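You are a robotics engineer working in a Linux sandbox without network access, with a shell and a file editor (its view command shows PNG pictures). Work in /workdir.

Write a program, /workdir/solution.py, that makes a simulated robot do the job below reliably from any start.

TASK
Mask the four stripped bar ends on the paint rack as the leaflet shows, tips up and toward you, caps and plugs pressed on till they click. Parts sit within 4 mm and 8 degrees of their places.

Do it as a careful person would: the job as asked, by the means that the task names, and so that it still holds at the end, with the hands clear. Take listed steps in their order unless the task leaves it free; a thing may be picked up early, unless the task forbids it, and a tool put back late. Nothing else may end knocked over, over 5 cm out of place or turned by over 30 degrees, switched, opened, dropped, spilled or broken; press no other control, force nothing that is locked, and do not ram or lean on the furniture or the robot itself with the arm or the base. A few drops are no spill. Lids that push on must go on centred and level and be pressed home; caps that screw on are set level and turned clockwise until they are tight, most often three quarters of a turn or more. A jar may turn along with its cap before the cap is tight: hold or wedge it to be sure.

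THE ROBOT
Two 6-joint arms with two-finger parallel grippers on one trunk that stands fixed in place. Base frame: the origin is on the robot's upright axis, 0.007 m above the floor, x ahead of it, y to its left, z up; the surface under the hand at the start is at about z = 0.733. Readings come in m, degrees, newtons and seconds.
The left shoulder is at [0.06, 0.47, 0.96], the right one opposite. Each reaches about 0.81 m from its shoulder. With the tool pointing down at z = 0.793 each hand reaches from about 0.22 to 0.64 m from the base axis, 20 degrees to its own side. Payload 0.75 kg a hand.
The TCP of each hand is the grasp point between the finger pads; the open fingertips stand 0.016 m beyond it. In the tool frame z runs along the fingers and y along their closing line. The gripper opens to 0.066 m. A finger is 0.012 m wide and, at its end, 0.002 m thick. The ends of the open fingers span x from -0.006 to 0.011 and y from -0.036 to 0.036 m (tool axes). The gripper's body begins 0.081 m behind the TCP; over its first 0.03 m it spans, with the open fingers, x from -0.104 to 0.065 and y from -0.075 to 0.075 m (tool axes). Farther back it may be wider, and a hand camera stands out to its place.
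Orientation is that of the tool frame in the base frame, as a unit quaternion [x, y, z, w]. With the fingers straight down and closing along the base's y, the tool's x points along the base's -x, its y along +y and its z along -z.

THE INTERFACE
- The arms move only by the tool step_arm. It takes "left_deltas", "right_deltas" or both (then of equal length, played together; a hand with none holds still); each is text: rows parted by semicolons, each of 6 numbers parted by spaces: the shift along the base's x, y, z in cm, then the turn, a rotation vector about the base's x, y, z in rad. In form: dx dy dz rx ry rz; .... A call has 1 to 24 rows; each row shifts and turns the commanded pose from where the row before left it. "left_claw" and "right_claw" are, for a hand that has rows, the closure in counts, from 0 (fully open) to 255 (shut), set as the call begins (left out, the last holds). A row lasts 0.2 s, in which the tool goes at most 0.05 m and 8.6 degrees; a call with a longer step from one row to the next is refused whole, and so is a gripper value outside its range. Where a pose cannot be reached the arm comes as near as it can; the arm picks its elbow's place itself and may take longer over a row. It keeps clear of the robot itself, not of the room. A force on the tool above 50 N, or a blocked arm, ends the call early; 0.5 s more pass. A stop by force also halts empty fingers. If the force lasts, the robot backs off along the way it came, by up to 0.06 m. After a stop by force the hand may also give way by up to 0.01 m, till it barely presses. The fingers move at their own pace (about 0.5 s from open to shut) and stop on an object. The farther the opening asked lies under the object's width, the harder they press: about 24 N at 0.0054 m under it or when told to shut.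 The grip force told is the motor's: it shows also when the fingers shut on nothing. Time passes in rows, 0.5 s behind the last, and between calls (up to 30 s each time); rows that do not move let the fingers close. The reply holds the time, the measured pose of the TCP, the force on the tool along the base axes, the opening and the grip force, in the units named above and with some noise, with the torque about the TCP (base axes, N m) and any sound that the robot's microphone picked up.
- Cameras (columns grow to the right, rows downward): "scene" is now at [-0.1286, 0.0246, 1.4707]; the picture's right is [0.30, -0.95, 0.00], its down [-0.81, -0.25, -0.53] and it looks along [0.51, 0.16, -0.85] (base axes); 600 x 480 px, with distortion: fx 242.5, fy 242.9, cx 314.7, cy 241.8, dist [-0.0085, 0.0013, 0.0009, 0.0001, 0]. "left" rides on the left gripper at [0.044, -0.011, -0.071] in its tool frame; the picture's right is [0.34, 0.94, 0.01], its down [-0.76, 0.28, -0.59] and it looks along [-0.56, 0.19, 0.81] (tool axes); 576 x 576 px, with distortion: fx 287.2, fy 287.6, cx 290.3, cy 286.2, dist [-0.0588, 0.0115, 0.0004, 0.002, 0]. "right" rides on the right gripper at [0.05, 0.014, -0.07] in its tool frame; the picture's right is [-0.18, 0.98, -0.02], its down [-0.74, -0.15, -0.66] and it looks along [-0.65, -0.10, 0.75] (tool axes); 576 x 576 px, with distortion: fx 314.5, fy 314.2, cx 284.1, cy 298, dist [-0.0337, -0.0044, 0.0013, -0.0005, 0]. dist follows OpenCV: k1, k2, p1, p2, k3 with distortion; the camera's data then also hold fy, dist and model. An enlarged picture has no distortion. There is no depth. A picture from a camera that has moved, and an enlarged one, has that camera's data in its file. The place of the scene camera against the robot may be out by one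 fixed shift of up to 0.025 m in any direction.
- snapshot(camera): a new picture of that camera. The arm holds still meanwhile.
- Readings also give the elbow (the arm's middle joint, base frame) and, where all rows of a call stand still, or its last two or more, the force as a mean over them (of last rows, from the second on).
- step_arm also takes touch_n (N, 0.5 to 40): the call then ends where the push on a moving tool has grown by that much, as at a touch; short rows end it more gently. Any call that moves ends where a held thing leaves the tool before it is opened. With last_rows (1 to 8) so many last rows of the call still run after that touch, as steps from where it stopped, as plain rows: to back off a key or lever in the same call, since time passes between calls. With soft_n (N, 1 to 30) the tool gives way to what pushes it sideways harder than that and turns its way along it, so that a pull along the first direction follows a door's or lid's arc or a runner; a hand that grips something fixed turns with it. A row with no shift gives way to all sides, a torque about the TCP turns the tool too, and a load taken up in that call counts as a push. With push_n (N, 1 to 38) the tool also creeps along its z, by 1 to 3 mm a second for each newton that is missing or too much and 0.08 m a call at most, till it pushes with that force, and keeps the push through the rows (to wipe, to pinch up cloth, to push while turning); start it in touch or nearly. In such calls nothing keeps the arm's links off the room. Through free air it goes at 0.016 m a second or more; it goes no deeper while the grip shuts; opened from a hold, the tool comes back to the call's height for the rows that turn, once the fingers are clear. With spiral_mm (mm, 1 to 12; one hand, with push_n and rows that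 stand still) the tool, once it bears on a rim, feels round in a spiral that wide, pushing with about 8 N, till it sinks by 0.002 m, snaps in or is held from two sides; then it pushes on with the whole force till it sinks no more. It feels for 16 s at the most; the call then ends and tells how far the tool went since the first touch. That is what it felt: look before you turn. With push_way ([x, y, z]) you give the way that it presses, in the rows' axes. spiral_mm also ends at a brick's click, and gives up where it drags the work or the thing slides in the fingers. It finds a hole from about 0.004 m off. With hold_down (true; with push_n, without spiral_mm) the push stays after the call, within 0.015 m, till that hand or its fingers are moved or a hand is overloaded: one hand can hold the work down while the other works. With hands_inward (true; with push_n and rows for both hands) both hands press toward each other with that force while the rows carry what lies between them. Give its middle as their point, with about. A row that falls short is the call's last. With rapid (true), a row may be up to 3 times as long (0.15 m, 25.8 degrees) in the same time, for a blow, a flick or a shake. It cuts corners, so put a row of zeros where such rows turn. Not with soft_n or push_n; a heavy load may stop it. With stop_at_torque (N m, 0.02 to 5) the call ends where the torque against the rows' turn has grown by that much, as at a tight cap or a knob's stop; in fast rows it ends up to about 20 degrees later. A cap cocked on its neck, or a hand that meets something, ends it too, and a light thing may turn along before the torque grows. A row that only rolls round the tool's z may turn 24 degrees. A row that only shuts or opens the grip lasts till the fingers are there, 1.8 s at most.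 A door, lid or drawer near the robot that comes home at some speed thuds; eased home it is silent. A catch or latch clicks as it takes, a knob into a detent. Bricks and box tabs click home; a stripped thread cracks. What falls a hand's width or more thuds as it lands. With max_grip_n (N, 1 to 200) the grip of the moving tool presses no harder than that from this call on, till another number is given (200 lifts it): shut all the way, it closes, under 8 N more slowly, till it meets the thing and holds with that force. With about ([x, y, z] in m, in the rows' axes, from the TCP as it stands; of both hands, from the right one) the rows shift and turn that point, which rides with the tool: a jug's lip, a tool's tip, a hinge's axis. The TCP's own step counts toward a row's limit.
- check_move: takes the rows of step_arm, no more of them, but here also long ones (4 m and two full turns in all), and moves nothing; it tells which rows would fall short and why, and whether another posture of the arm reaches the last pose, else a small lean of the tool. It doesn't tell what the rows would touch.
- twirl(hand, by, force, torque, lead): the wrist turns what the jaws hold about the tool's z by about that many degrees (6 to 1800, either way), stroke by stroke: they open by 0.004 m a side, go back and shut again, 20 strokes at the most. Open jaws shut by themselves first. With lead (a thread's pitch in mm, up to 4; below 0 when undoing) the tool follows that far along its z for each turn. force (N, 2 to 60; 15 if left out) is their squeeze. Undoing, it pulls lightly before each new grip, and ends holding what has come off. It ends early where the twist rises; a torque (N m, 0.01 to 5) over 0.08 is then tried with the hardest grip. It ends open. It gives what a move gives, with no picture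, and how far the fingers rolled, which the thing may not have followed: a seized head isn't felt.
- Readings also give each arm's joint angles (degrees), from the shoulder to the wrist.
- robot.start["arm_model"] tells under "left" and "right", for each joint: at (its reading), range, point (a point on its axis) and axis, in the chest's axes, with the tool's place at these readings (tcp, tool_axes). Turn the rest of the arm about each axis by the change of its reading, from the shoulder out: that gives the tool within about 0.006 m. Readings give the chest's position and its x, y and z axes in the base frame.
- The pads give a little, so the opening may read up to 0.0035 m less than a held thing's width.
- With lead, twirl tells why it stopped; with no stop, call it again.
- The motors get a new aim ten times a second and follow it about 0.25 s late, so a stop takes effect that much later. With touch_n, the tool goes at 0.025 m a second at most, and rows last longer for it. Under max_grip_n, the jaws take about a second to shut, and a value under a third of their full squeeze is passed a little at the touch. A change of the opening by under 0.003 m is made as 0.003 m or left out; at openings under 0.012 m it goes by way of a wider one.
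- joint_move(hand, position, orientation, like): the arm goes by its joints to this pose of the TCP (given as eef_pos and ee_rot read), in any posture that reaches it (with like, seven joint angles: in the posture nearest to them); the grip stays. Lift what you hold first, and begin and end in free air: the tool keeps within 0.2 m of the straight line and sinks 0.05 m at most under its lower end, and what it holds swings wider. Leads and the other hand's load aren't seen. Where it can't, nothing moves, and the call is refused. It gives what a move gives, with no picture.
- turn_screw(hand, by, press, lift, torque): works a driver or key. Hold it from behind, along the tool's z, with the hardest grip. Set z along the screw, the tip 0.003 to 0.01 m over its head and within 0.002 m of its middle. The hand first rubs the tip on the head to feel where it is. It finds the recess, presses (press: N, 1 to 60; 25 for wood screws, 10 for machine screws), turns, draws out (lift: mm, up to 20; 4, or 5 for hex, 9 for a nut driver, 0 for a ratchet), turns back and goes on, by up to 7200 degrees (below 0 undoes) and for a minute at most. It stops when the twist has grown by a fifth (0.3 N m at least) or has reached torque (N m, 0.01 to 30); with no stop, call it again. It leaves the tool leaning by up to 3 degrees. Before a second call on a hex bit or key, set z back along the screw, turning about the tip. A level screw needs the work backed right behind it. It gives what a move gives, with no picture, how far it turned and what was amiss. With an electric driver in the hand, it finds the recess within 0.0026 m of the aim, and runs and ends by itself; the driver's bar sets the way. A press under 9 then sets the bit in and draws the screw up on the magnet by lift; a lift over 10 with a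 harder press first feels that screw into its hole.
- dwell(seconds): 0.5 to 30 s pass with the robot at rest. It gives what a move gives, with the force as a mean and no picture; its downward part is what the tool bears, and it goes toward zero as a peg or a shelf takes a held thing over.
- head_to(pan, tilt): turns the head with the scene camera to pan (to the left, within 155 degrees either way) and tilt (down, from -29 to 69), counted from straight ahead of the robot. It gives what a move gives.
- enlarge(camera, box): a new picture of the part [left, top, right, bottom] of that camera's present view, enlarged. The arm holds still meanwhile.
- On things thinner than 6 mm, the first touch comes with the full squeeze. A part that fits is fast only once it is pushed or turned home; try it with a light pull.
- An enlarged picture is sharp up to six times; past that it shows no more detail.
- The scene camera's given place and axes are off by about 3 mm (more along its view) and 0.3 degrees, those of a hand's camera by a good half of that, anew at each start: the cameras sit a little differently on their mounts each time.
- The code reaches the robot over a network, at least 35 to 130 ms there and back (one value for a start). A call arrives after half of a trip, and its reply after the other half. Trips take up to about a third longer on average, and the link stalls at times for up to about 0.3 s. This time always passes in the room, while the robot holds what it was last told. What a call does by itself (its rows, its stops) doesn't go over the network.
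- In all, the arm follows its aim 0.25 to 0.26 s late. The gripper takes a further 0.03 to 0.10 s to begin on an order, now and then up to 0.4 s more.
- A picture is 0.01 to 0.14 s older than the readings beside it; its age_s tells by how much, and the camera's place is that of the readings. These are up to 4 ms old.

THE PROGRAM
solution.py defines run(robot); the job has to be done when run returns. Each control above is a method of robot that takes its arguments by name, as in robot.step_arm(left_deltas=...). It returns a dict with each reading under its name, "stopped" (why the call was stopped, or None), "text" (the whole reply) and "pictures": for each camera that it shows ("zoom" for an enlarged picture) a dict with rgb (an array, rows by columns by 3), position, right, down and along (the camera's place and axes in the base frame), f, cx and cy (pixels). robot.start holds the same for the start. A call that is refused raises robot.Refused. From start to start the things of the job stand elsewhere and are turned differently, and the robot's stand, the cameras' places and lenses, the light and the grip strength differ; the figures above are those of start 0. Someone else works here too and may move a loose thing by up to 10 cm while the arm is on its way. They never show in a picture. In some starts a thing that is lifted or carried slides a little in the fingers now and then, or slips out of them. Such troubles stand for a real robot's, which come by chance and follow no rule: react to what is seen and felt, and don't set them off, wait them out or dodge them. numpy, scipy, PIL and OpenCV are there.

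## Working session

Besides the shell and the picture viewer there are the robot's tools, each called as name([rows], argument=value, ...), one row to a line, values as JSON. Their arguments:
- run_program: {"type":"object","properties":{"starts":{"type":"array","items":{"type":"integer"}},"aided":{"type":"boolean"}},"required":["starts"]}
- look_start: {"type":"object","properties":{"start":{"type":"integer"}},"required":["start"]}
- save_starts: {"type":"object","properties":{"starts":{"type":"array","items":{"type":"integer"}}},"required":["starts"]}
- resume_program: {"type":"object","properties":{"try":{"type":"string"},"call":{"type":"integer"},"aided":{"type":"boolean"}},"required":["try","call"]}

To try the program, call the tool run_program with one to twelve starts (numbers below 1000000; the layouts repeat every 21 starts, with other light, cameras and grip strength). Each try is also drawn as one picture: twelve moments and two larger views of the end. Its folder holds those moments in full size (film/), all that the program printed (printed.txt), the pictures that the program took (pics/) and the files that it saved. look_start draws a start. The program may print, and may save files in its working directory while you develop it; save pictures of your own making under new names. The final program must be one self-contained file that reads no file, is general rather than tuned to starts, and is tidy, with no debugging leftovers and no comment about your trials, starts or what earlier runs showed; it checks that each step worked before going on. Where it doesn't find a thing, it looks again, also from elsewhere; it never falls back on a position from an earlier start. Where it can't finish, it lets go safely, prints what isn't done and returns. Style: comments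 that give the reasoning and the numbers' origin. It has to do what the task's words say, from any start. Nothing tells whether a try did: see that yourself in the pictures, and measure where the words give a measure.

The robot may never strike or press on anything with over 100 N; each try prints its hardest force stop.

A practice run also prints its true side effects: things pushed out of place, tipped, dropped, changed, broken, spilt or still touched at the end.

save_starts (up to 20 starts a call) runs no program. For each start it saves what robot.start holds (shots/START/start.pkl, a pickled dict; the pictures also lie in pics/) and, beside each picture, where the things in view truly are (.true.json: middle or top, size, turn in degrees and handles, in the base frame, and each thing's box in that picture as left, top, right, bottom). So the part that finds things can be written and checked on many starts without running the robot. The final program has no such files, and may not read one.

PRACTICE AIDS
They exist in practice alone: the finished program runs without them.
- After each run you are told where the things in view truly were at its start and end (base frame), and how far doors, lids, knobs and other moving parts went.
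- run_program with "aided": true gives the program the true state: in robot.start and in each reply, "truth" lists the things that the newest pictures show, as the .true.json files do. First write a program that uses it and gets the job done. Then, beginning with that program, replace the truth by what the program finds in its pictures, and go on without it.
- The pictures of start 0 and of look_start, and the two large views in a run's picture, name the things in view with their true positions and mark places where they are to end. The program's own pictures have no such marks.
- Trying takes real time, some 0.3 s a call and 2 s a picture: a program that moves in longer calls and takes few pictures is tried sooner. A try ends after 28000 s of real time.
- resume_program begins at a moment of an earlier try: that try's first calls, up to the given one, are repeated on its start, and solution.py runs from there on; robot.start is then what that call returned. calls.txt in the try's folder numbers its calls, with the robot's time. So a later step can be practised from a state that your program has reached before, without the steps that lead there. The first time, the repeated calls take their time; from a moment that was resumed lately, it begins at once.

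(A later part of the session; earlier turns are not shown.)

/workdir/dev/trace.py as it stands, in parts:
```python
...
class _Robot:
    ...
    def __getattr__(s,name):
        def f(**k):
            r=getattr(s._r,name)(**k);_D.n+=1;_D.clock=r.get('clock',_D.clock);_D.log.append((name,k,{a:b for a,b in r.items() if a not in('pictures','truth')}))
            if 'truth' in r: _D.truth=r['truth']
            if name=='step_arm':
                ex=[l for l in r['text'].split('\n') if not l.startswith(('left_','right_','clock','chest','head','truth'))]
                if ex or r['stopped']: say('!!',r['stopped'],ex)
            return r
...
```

```bash
cd /workdir && sed -i "s/if not l.startswith(('left_','right_','clock','chest','head','truth'))/if not l.startswith(('left_','right_','clock','chest','head','truth')) and 'joints allow a turn' not in l/" dev/trace.py && grep -v "joints allow a turn about the tool's z of: \[[-0-9., ]*\]\"\]$" runs/010_start4/say.txt | cut -c1-200 | tail -42; echo ======; grep -v "None \[\"[a-z]* joints allow a turn about the tool's z of: \[[-0-9., ]*\]\"\]$" runs/010_start3/say.txt | cut -c1-200 | awk '$1<35 || $1>=145'
```

```text
 101  139.2    line [0.421  0.1533 0.7972] [ 0.7 -0.8  2.6] [-0.1  0.1 -0.1] F [ -4.4 -13.8   9.7] w 30.8/0.1
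 105  143.2    settle 4 [ 0.6 -0.7 -0.1] [ 0.3  0.3 -0.1] q [ 62.  62.  56. -57.  11.  63.]
 106  144.3    grip 13.0 F [-2.4 -9.5  7.3] w 19.8/28.6
 107  146.1    line [0.4224 0.1537 0.8432] [1.2 2.2 1. ] [ 0.4 -0.2 -0. ] F [  6.4  17.6 -11.1] w 19.8/29.0
 108  146.1    see right bar1:67/1 spindle2:78/0 spindle3:70/1  wob [0.  0.  0.1] [ 0.  0. -0.] | spindle3 moved [-2.2  0.8 -1.3] [-0.5  1.1  0.7]
 108  146.1  mount right spindle3 carry(right 3.6 pitch 56 from [0.425 0.158 0.742] to [ 0.615 -0.074  0.758]) 3
 109  151.6    travel right [ 0.613 -0.08   0.857] [-5.1  1.5  1.2] [1.1 1.4 0.5] q [ 26.  52.  64.  68.  38. -88.] cpu 0.1
 110  151.6    see right bar0:65/9 bar1:59/2 rack2:75/0 spindle3:70/1  wob [-0.3 -0.3 -0.1] [0. 0. 0.] | spindle3 moved [-0.4 -0.  -0. ] [ 0.  -0.4 -0. ]
 111  153.1    line [ 0.6131 -0.0797  0.8444] [-0.1 -0.5 -2.7] [-0.1  0.6 -0.1] F [-17.4  -9.3   5.5] w 19.8/28.9
 117  159.0    settle 6 [1.9 0.1 1.2] [0.  0.4 0.5] q [ 26.  54.  63.  70.  37. -92.]
 118  159.0    see right bar0:67/9 bar1:61/3 spindle3:77/12 rack2:80/1  wob [-0.4 -0.4 -0. ] [ 0. -0.  0.] | spindle3 moved [-0.3 -0.3  0.4] [ 0.  -0.6 -0.4]
 120  161.0    settle 2 [-0.4 -0.   0. ] [-0.  -0.3 -0.1] q [ 26.  54.  64.  70.  36. -93.]
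 121  162.2    line [ 0.6133 -0.0796  0.8326] [0.7 0.4 5.3] [ 0.5 -0.2 -0.1] F [-20.8 -10.3   8.6] w 19.8/28.1
 122  162.2    see right bar0:71/1 bar1:59/7 spindle3:76/1 rack2:87/0  wob [-0.4 -0.4  0. ] [ 0. -0.  0.] | spindle3 moved [ 0.1 -0.1 -0.1] [ 0.1  0.2 -0.1]
 123  164.3    line [ 0.6133 -0.0796  0.8125] [ 2.1  5.6 19.7] [ 1.4 -1.1 -0.2] F [-8.  -5.5 14.3] w 19.8/28.3
 124  166.3    grip 31.0 F [1.7 1.2 0.4] w 30.8/0.0
 125  168.1    line [ 0.6154 -0.0739  0.8767] [ -1.1  -4.2 -18.9] [-2.   0.6  0.3] F [ 3.4  2.2 -6.4] w 30.8/0.0
 126  168.1    see right bar0:69/4 bar1:61/13 MISS spindle3 wob [-0.2 -0.5  0. ] [ 0.1 -0.   0.1]
 126  168.1  PLAN (spindle2,carry(left 2.9 pitch 0 from [0.489 0.147 0.742] to [0.38  0.12  0.742]),None) cpu 0.1
 126  168.1  pick left spindle2 carry(left 2.9 pitch 0 from [0.489 0.147 0.742] to [0.38  0.12  0.742])
 127  173.2    travel right [ 0.3   -0.45   1.052] [ 2.9 -2.8 15.5] [-0.9 -0.9  1.2] q [  5. -22. 111.  -1.  91.   4.] cpu 0.0
 129  179.3    travel left [0.491 0.144 0.841] [ -7.9   4.9 -11.7] [ 0.6  1.2 -0.5] q [-37.  45.  65.  -0.  71.  23.] cpu 0.0
 130  179.3    see left bar1:52/7 MISS spindle2 wob [-0.2 -0.  -0.1] [-0.  0.  0.] | bar1 moved [ 0.7 -0.9  0.1] [ 0.  -0.  -0.1]
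 130  179.3    MISHAP the spindle isn't where it was
 130  179.3  Traceback (most recent call last):
  File "solution.py", line 1662, in run
    else: _run(robot)
          ~~~~^^^^^^^
  File "solution.py", line 1573, in run
    Job(robot).run()
    ~~~~~~~~~~~~~~^^
  File "solution.py", line 1563, in run
    self.pick(arm, thing, carry)
    ~~~~~~~~~^^^^^^^^^^^^^^^^^^^
  File "solution.py", line 1609, in g
    try: r=f(self,*a,**k)
           ~^^^^^^^^^^^^^
  File "solution.py", line 1467, in pick
    raise Mishap("the %s isn't where it was" % kind)
<run_path>.Mishap: the spindle isn't where it was

 130  179.3  END cpu 7 real 130
======
   0    0.0  get_to_know
   1    3.4    travel left [0.3  0.45 1.05] [0.4 1.1 4.5] [-0.6  0.3  0.3] q [ -4. -22. 113.  -1.  89.  -4.] cpu 0.0
   2    6.1    travel right [ 0.3  -0.45  1.05] [-0.5  0.4  5.7] [ 0.6 -0.2  0. ] q [  4. -23. 113.   1.  89.   4.] cpu 0.0
   4    7.3    overview
  11   13.1    travel left [0.3   0.33  0.989] [-1.1 -0.9 -1.5] [-0.1  0.5 -0.4] q [-30. -13. 118.  -0.  75. -10.] cpu 0.0
  12   13.1    see left plug3:68/3 cap0:62/4 plug2:58/6 spindle3:78/1  wob [-0.  0.  0.] [-0. -0. -0.]
  13   17.0    travel left [0.38  0.38  0.913] [-1.9  2.1 -1.9] [-0.6  1.   0.3] q [ -2.  -0. 124. -27.  56.  92.] cpu 0.0
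  14   17.0    see left cap0:71/6 spindle3:63/2  wob [-0.1  0.1 -0.2] [-0.  0.  0.]
  15   20.2    travel left [0.47  0.28  0.938] [ 0.1 -0.3 -8. ] [-0.4  1.7 -0.1] q [-24.  22.  84.  -1.  75. 111.] cpu 0.0
  16   20.2    see left cap0:68/2 cap1:70/2 cap2:68/0 collar0:69/1 bar1:77/2 bar0:76/1 spindle3:56/1  wob [-0.1 -0.   0. ] [-0. -0.  0.]
  18   28.3    travel left [0.36  0.13  0.927] [ 0.9  1.6 -3.1] [1.9 2.8 0.2] q [ -55.   29.   76.   15.   86. -117.] cpu 0.0
  19   28.3    see left bar0:77/1 collar0:74/0 cap0:70/2 cap1:67/1 cap2:71/1 bar1:82/1 spindle3:59/3  wob [-0.1 -0.   0. ] [ 0.  -0.1 -0.1]
  20   31.6    travel left [0.42  0.12  0.916] [-0.1  0.4 -2. ] [-0.1  2.1  0.5] q [-48.  21.  92.  11.  50. -34.] cpu 0.0
  21   31.6    see left collar0:62/1 cap1:66/1 cap2:70/2 cap3:74/1 collar1:74/1 cap0:72/1 plug3:89/1 plug2:92/3 spindle1:84/0 bar0:60/4 holder3:99/1 spindle3:56/3 spindle2:69/1 bar2:66/3  wob [-0.  -0
  22   35.0    travel left [0.3   0.45  1.056] [ 1.6 -0.9  8.5] [-0.5 -0.5  0.3] q [ -4. -22. 111.  -1.  90.  -5.] cpu 0.0
  23   37.2    travel right [ 0.3   -0.33   0.996] [-0.5 -0.7 -2.2] [-0.   0.4 -0.1] q [ 30. -14. 117.   0.  77.  10.] cpu 0.0
  24   37.2    see right collar3:80/1 collar2:75/1 plug0:71/3 holder3:94/4 plug1:75/3 plug2:75/1 plug3:71/1 spindle0:85/1  wob [ 0.  0. -0.] [-0. -0. -0.]
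  25   41.2    travel right [ 0.38  -0.38   0.917] [-1.3 -0.4 -0.9] [ 0.9  1.5 -0.2] q [  2.  -1. 123.  27.  57. -92.] cpu 0.0
  26   41.2    see right collar2:79/1 collar3:85/1 bar3:71/0 plug1:77/1 bar2:68/2 spindle2:74/2 spindle0:79/2 plug0:81/2  wob [ 0.  -0.   0.1] [ 0. -0.  0.]
  27   44.1    travel right [ 0.47  -0.28   0.937] [-0.1 -1.1 -8.1] [0.4 1.2 0.4] q [  24.   22.   85.    1.   74. -111.] cpu 0.0
  28   44.1    see right collar2:79/1 collar3:82/0 plug1:74/1 plug2:78/1 plug0:77/1 cap3:75/1 bar2:62/8 holder3:94/3 spindle2:77/1 bar3:69/2 spindle1:74/1 bar1:77/1 rack2:76/2  wob [-0.1  0.   0. ] [-
  30   52.3    travel right [ 0.36  -0.13   0.927] [ 0.3 -0.3 -2.5] [-1.7  2.6 -0.1] q [ 55.  29.  76. -15.  85. 117.] cpu 0.0
  31   52.3    see right cap3:82/1 collar3:75/0 collar2:75/2 plug1:71/1 holder3:99/1 plug0:70/0 spindle1:79/1 collar1:73/0 rack2:84/1 bar2:72/3 spindle2:73/1  wob [ 0.1  0.  -0. ] [ 0.   0.1 -0. ]
  32   55.7    travel right [ 0.42  -0.12   0.917] [ 0.1  0.4 -1.6] [ 0.2  1.9 -0.4] q [ 48.  21.  92. -12.  49.  34.] cpu 0.0
  33   55.7    see right cap3:71/0 collar1:81/1 collar0:83/1 collar3:71/1 cap1:73/1 cap2:74/1 bar2:84/3 spindle2:77/0 spindle1:77/1 rack2:78/1 bar1:65/7  wob [ 0.2  0.3 -0.1] [ 0.   0.1 -0. ]
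  34   59.1    travel right [ 0.3   -0.45   1.058] [3.1 1.3 9.3] [ 0.5 -0.4 -0. ] q [  5. -22. 111.   0.  91.   5.] cpu 0.0
  34   59.1  known 22 off [-0.67  0.17  0.01  1.62 -1.09  0.44  0.02  0.24 -0.16 -0.57 -0.14  0.03] sd [0.11 0.17 0.25 0.08 0.23 0.25 0.11 0.15 0.21 0.07 0.18 0.25] z 0.7477 k 0.9585
  34   59.1  PLAN (spindle2,carry(right 1.2 pitch 24 from [ 0.499 -0.21   0.748] to [ 0.593 -0.15   0.763]),1) cpu 0.1
  34   59.1  pick right spindle2 carry(right 1.2 pitch 24 from [ 0.499 -0.21   0.748] to [ 0.593 -0.15   0.763])
 145  194.7    see right bar1:70/2 spindle0:78/0 spindle3:78/0  wob [ 0.2 -0.1 -0. ] [0.  0.1 0. ] | spindle3 moved [-0.2 -0.1  1.2] [ 0.2 -0.   0. ]
 145  194.7  PLAN (collar1,carry(right 1.8 pitch 32 from [ 0.497 -0.029  0.749] to [ 0.592 -0.15   0.794]),1) cpu 1.5
 145  194.7  pick right collar1 carry(right 1.8 pitch 32 from [ 0.497 -0.029  0.749] to [ 0.592 -0.15   0.794])
 146  198.9    travel right [ 0.495 -0.03   0.815] [-2.5 -2.7  2.7] [ 0.1  0.2 -0. ] q [ 48.  44.  75. -18.  32.  32.] cpu 0.0
 147  198.9    see right collar1:82/0  wob [ 0.1  0.  -0.1] [0. 0. 0.]
 150  202.0    settle 3 [-0.3 -0.3  4.9] [ 0.3 -0.4  0.2] q [ 48.  44.  74. -18.  31.  31.]
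 151  204.1    line [ 0.4948 -0.0301  0.7708] [-0.6 -0.9  1.6] [-0.  -0.3  0.2] F [ -9.7 -11.5   5.5] w 41.2/0.1
 156  209.0    settle 5 [-0.3 -0.3  0.5] [-0.  -0.1  0.1] q [ 48.  50.  74. -21.  27.  35.]
 157  210.4    grip 28.6 F [-3.  -2.5  4.9] w 27.8/1.1
 158  212.2    line [ 0.4945 -0.0303  0.8152] [1.4 1.5 0.8] [ 0.1 -0.1  0.1] F [-2.  -2.6 -8. ] w 27.8/1.5
 159  212.2    see right bar1:72/1 collar1:44/1  wob [0.2 0.1 0. ] [ 0.1 -0.   0. ] | collar1 moved [-0.6 -0.8 -0.4] [-0.2 -0.6  0.1]
 159  212.2  mount right collar1 carry(right 1.8 pitch 32 from [ 0.497 -0.029  0.749] to [ 0.592 -0.15   0.794]) 1
 160  214.7    travel right [ 0.589 -0.15   0.872] [-0.9  1.3 -1.1] [-0.9 -0.4 -0.2] q [ 39.  45.  62. -30.  53.  61.] cpu 0.0
 161  214.7    see right spindle0:81/3 collar1:46/0 spindle2:75/1 spindle1:76/0  wob [0.2 0.1 0.2] [0. 0. 0.] | collar1 moved [-0.1  0.   0.1] [-0.2  0.   0.1]
 162  216.0    line [ 0.5889 -0.1485  0.8596] [ 1.   0.5 -0.2] [-0.3  0.1 -0. ] F [-17.5 -13.2   1.1] w 27.8/2.1
 163  217.1    settle 1 [ 0.5  0.1 -1.1] [-0.4  0.5 -0.4] q [ 38.  47.  61. -29.  54.  61.]
 164  217.1    see right spindle0:85/3 spindle2:74/1 collar1:46/0 spindle1:77/0  wob [ 0.1 -0.1  0. ] [0. 0. 0.] | collar1 moved [-0.  -0.   0.1] [-0.1 -0.   0. ]
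 165  218.2    settle 1 [0.4 0.4 0.4] [0.  0.3 0. ] q [ 38.  47.  61. -29.  53.  61.]
 166  219.4    line [ 0.589  -0.1483  0.8475] [ 0.4 -0.2  2.7] [ 0.1 -0.3  0. ] F [5.  4.3 5. ] w 28.0/1.5
 167  219.4    see right spindle2:82/1 spindle1:83/1 collar1:46/73  wob [0.3 0.  0.1] [0. 0. 0.] | collar1 moved [-0. -0.  0.] [-0.   0.1  0.1]
 168  221.9    line [ 0.5891 -0.1481  0.8138] [-1.7 -0.2 -1.4] [-0.   0.1  0. ] F [4.9 2.6 3.6] w 27.8/0.1
 169  223.5    grip 40.6 F [8.5 7.1 0.2] w 40.8/0.0
 170  225.4    line [ 0.5874 -0.1489  0.8703] [2.3 1.2 0.8] [-0.1 -0.2  0.4] F [-2.9 -2.5 -7.5] w 40.8/0.1
 171  225.4    see right spindle1:77/8 spindle2:55/2 MISS collar1 wob [ 0.1 -0.  -0.1] [ 0.  0. -0.]
 171  225.4  PLAN (collar0,carry(right 2.4 pitch 40 from [0.395 0.135 0.75 ] to [ 0.6   -0.092  0.794]),2) cpu 1.3
 171  225.4  pick right collar0 carry(right 2.4 pitch 40 from [0.395 0.135 0.75 ] to [ 0.6   -0.092  0.794])
 172  230.9    travel right [0.394 0.131 0.815] [-1.8 -3.7 -4.7] [-0.1  2.3  0.4] q [ 58.  56.  56.  18.  31. -24.] cpu 0.0
 173  230.9    see right collar0:75/1 cap0:83/2  wob [ 0.   0.1 -0.2] [ 0.1 -0.  -0. ]
 175  232.9    settle 2 [ 0.2 -0.4 -2.9] [-0.4  0.2  0.1] q [ 59.  57.  55.  14.  31. -21.]
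 176  234.9    line [0.3941 0.1313 0.7708] [-1.7 -0.7 -0.3] [-0.4  0.3 -0.2] F [-12.2 -18.9   4.8] w 40.8/0.0
 182  240.8    settle 6 [-0.6  1.3  1.3] [ 0.6 -0.1  0.2] q [ 59.  61.  55.  17.  25. -25.]
 183  242.5    grip 28.6 F [5.4 9.  1.5] w 29.0/1.0
 184  244.2    line [0.3933 0.1303 0.8138] [1.1 2.5 2.4] [ 0.   0.1 -0. ] F [ 4.3  7.1 -6.7] w 28.8/1.0
 185  244.2    see right collar0:57/6  wob [-0.  -0.1  0. ] [ 0. -0. -0.] | collar0 moved [-1.5 -0.3  1.6] [-0.2 -2.1  0.2]
 185  244.2  mount right collar0 carry(right 2.4 pitch 40 from [0.395 0.135 0.75 ] to [ 0.6   -0.092  0.794]) 2
 186  248.2    travel right [ 0.597 -0.092  0.872] [1.1 3.3 3.6] [-2.4 -0.9 -0.4] q [ 45.  56.  45. -39.  60.  67.] cpu 0.0
 187  248.2    see right spindle0:72/1 spindle3:82/0 collar0:59/1 spindle2:64/1 MISS collar1 wob [ 0.  -0.  -0.1] [ 0.  -0.  -0.1] | collar0 moved [-0.2 -0.   0.4] [-0.   0.1  0. ]
 188  249.7    line [ 0.5938 -0.0907  0.8592] [ 0.3  0.4 -3.2] [-0.3 -0.2 -0.1] F [22.2 23.4 -3.3] w 28.8/0.5
 190  251.6    settle 2 [0.6 0.3 0.1] [ 0.2  0.4 -0.2] q [ 44.  56.  46. -34.  58.  66.]
 191  251.6    see right spindle2:68/3 collar0:58/2 spindle3:80/0 spindle0:78/2 MISS collar1 wob [ 0.1 -0.1 -0. ] [-0. -0. -0.] | collar0 moved [-0.2 -0.   0.3] [-0.  -0.1  0. ]
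 193  253.7    settle 2 [-0.   0.2  1. ] [-0.  -0.2  0. ] q [ 44.  55.  48. -35.  57.  67.]
 194  254.9    line [ 0.5934 -0.0905  0.8474] [-1.6 -1.2 -2.3] [-0.3  0.4  0.2] F [4.2 5.7 5.1] w 29.4/2.3
 195  254.9    see right spindle0:78/2 collar0:42/3  wob [ 0.2  0.4 -0.1] [-0. -0. -0.] | collar0 moved [-0.1  0.   0.1] [ 0.1 -0.1 -0.1]
 196  257.2    line [ 0.5933 -0.0905  0.8137] [-1.5 -1.7 -2.1] [0.  0.3 0.2] F [0.2 1.3 5.3] w 28.4/0.2
 197  258.8    grip 40.6 F [-3.5 -4.5  0.2] w 40.4/0.1
 198  260.7    line [ 0.5923 -0.0927  0.8688] [2.9 2.7 2.5] [ 0.2 -0.1 -0.3] F [-3.7 -3.4 -7.3] w 40.4/0.0
 199  260.7    see right spindle2:76/2 spindle0:77/1 MISS collar1,collar0 wob [ 0.1  0.1 -0.1] [-0.1 -0.   0. ]
 199  260.7  PLAN (collar2,carry(right 1.5 pitch 16 from [ 0.362 -0.318  0.749] to [ 0.584 -0.207  0.794]),0) cpu 0.9
 199  260.7  pick right collar2 carry(right 1.5 pitch 16 from [ 0.362 -0.318  0.749] to [ 0.584 -0.207  0.794])
 201  267.9    travel right [ 0.362 -0.318  0.814] [-1.8 -0.9 16. ] [-0.4 -1.2 -0.5] q [ 36.  11. 127. -25.  41.  96.] cpu 0.0
 202  267.9    see right collar2:85/0  wob [ 0.1 -0.1 -0. ] [-0. -0.  0.]
 208  273.9    settle 6 [-0.6 -0.2 12.9] [ 0.5 -0.3  0.2] q [ 36.  11. 127. -24.  40.  93.]
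 209  276.2    line [ 0.3623 -0.3179  0.77  ] [-1.4 -0.6  0.6] [0.2 0.3 0.1] F [-2.7 -1.8  5.7] w 40.4/0.1
 211  278.2    settle 2 [-0.1 -0.6 -0.2] [ 0.4 -0.2  0.2] q [ 35.  21. 128. -31.  30. 102.]
 212  279.4    grip 28.6 F [-8.8 -6.1  3.8] w 28.8/1.0
 213  281.2    line [ 0.3624 -0.3187  0.814 ] [ 1.1 -0.5 -0.2] [-0.1 -0.2 -0. ] F [ -2.8  -1.7 -10. ] w 28.8/1.2
 214  281.2    see right collar2:52/3  wob [ 0.  -0.1  0.2] [-0. -0. -0.] | collar2 moved [-1.2 -0.1  1.2] [-1.1 -0.9  0.3]
 214  281.2  mount right collar2 carry(right 1.5 pitch 16 from [ 0.362 -0.318  0.749] to [ 0.584 -0.207  0.794]) 0
 215  286.7    travel right [ 0.584 -0.207  0.871] [ -0.6   1.  -11.8] [0.2 2.6 0.2] q [ 25.  44.  61.   7.  62. -19.] cpu 0.1
 216  286.7    see right collar2:51/2 spindle1:78/1 spindle2:91/1 MISS collar1 wob [ 0.3  0.2 -0.1] [-0.  0.  0.] | collar2 moved [-0.3 -0.   0.4] [-0.3 -0.2  0.1]
 217  287.8    line [ 0.5829 -0.2068  0.8599] [-0.3 -0.7 -5. ] [-0.2  0.4  0. ] F [21.5 10.3 -1. ] w 28.8/0.0
 219  289.7    settle 2 [ 0.1  0.2 -0.8] [-0.2  0.6 -0. ] q [ 26.  43.  63.   3.  60. -18.]
 220  289.7    see right spindle1:75/1 spindle2:91/1 MISS collar1,collar2 wob [ 0.3  0.3 -0.2] [-0.   0.   0.1]
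 221  290.9    settle 1 [0.3 0.1 0.2] [0.1 0.  0. ] q [ 26.  43.  64.   3.  59. -18.]
 222  292.0    line [ 0.5828 -0.2068  0.848 ] [-0.5 -0.7 -0.6] [-0.  -0.1  0. ] F [4.9 3.1 6.2] w 30.0/3.6
 223  292.0    see right spindle1:73/0 collar2:40/52 spindle2:90/0  wob [ 0.2  0.3 -0.3] [-0.  0.  0.] | collar2 moved [ 0.  -0.   0.1] [ 0.1  0.1 -0. ]
 224  294.4    !! stopped in row 7 (right hand): the held thing left the tool; the commanded pose is now the measured one ["right joints allow a turn about the tool's z of: [190.0, -150.0]", 'stopped 
 224  294.4    MISHAP the right arm was stopped: stopped in row 7 (right hand): the held thing left the tool; the commanded pose is now the measured one
 224  294.4  Traceback (most recent call last):
  File "solution.py", line 1662, in run
    else: _run(robot)
          ~~~~^^^^^^^
  File "solution.py", line 1573, in run
    Job(robot).run()
    ~~~~~~~~~~~~~~^^
  File "solution.py", line 1567, in run
    self.mount(arm, thing, carry, number)
    ~~~~~~~~~~^^^^^^^^^^^^^^^^^^^^^^^^^^^
  File "solution.py", line 1609, in g
    try: r=f(self,*a,**k)
           ~^^^^^^^^^^^^^
  File "solution.py", line 1521, in mount
    arm.line(home, 5 * MM)
    ~~~~~~~~^^^^^^^^^^^^^^
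  File "solution.py", line 1609, in g
    try: r=f(self,*a,**k)
           ~^^^^^^^^^^^^^
  File "solution.py", line 1303, in line
    self.follow(path[1:], **options)
    ~~~~~~~~~~~^^^^^^^^^^^^^^^^^^^^^
  File "solution.py", line 1292, in follow
    raise Mishap("the %s arm was stopped: %s" % (self.side, stopped))
<run_path>.Mishap: the right arm was stopped: stopped in row 7 (right hand): the held thing left the tool; the commanded pose is now the measured one

 224  294.4  END cpu 12 real 221
```

```bash
cd /workdir && cat tools/mont.py && python tools/mont.py tmp/m.png 3 0.8 runs/010_start4/o0012.jpg runs/010_start4/o0014.jpg runs/010_start4/o0016.jpg runs/010_start4/o0019.jpg runs/010_start4/o0021.jpg runs/010_start4/o0028.jpg
```

```text
import sys, cv2, numpy as np
# usage: mont.py out cols scale files...
out=sys.argv[1]; cols=int(sys.argv[2]); sc=float(sys.argv[3]); fs=sys.argv[4:]
ims=[]
for f in fs:
    im=cv2.imread(f); im=cv2.resize(im,None,fx=sc,fy=sc,interpolation=cv2.INTER_AREA if sc<1 else cv2.INTER_CUBIC)
    cv2.putText(im,f.split('/')[-1][:-4],(3,14),0,0.5,(0,255,255),1); ims.append(im)
H=max(i.shape[0] for i in ims); W=max(i.shape[1] for i in ims)
rows=(len(ims)+cols-1)//cols
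M=np.zeros((H*rows,W*cols,3),np.uint8)
for k,i in enumerate(ims): M[k//cols*H:k//cols*H+i.shape[0],k%cols*W:k%cols*W+i.shape[1]]=i
cv2.imwrite(out,M)
```

View /workdir/tmp/m.png

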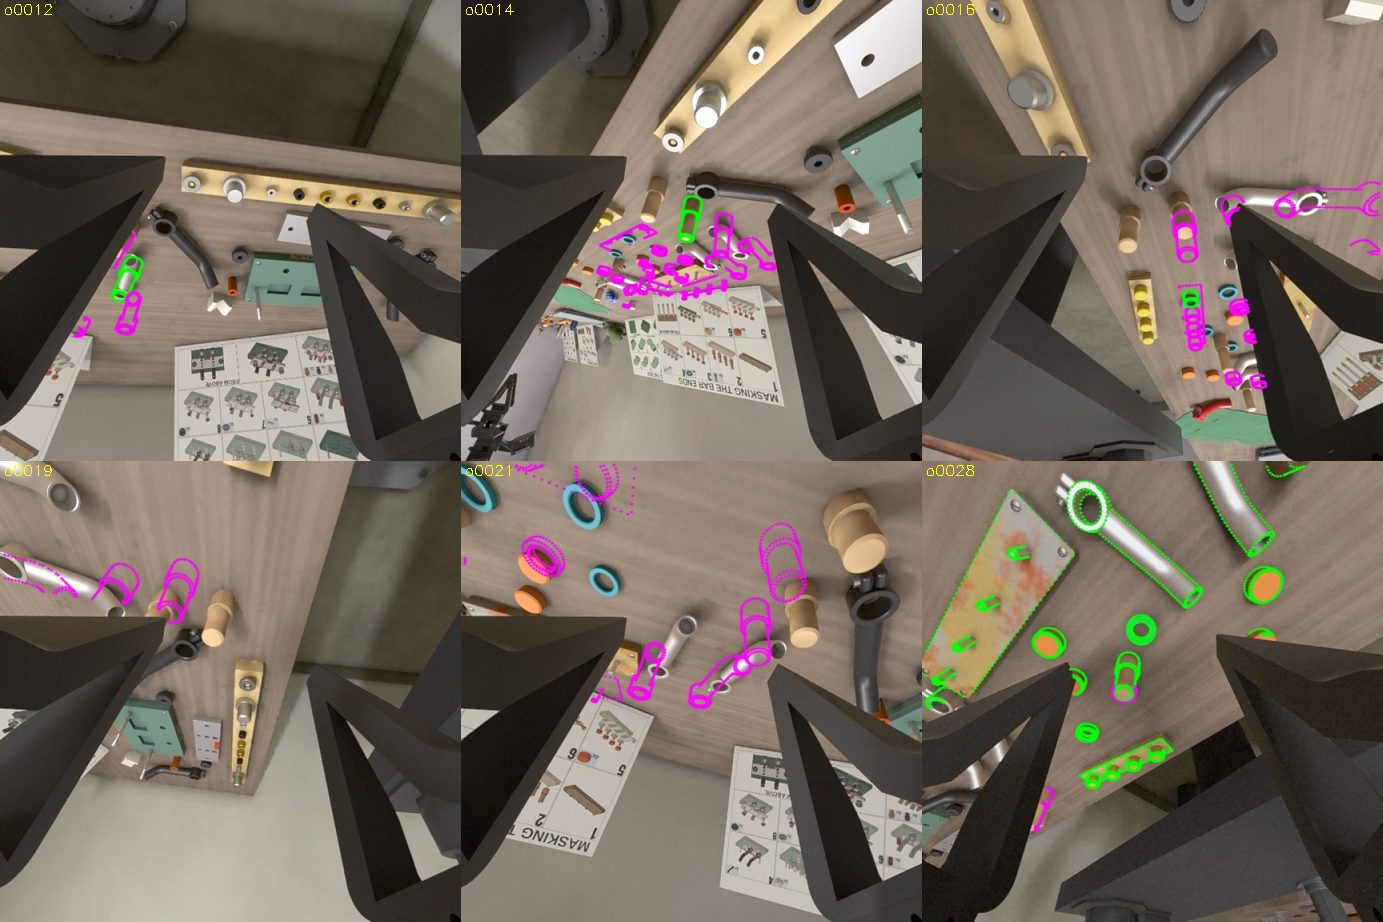

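```bash
cd /workdir && ls runs/010_start3/pics | tail -25 | tr '\n' ' '; python tools/mont.py tmp/m.png 4 0.7 runs/010_start3/o0147.jpg runs/010_start3/o0159.jpg runs/010_start3/o0164.jpg runs/010_start3/o0167.jpg runs/010_start3/o0171.jpg runs/010_start3/o0191.jpg runs/010_start3/o0195.jpg runs/010_start3/o0199.jpg runs/010_start3/o0214.jpg runs/010_start3/o0220.jpg runs/010_start3/o0223.jpg runs/010_start4/o0126.jpg
```

```text
197_zoom.png 201_zoom.json 201_zoom.png 204_zoom.json 204_zoom.png 217_zoom.json 217_zoom.png 219_zoom.json 219_zoom.png 223_zoom.json 223_zoom.png 227_zoom.json 227_zoom.png 232_zoom.json 232_zoom.png 235_zoom.json 235_zoom.png 248_zoom.json 248_zoom.png 251_zoom.json 251_zoom.png 255_zoom.json 255_zoom.png 258_zoom.json 258_zoom.png 
```

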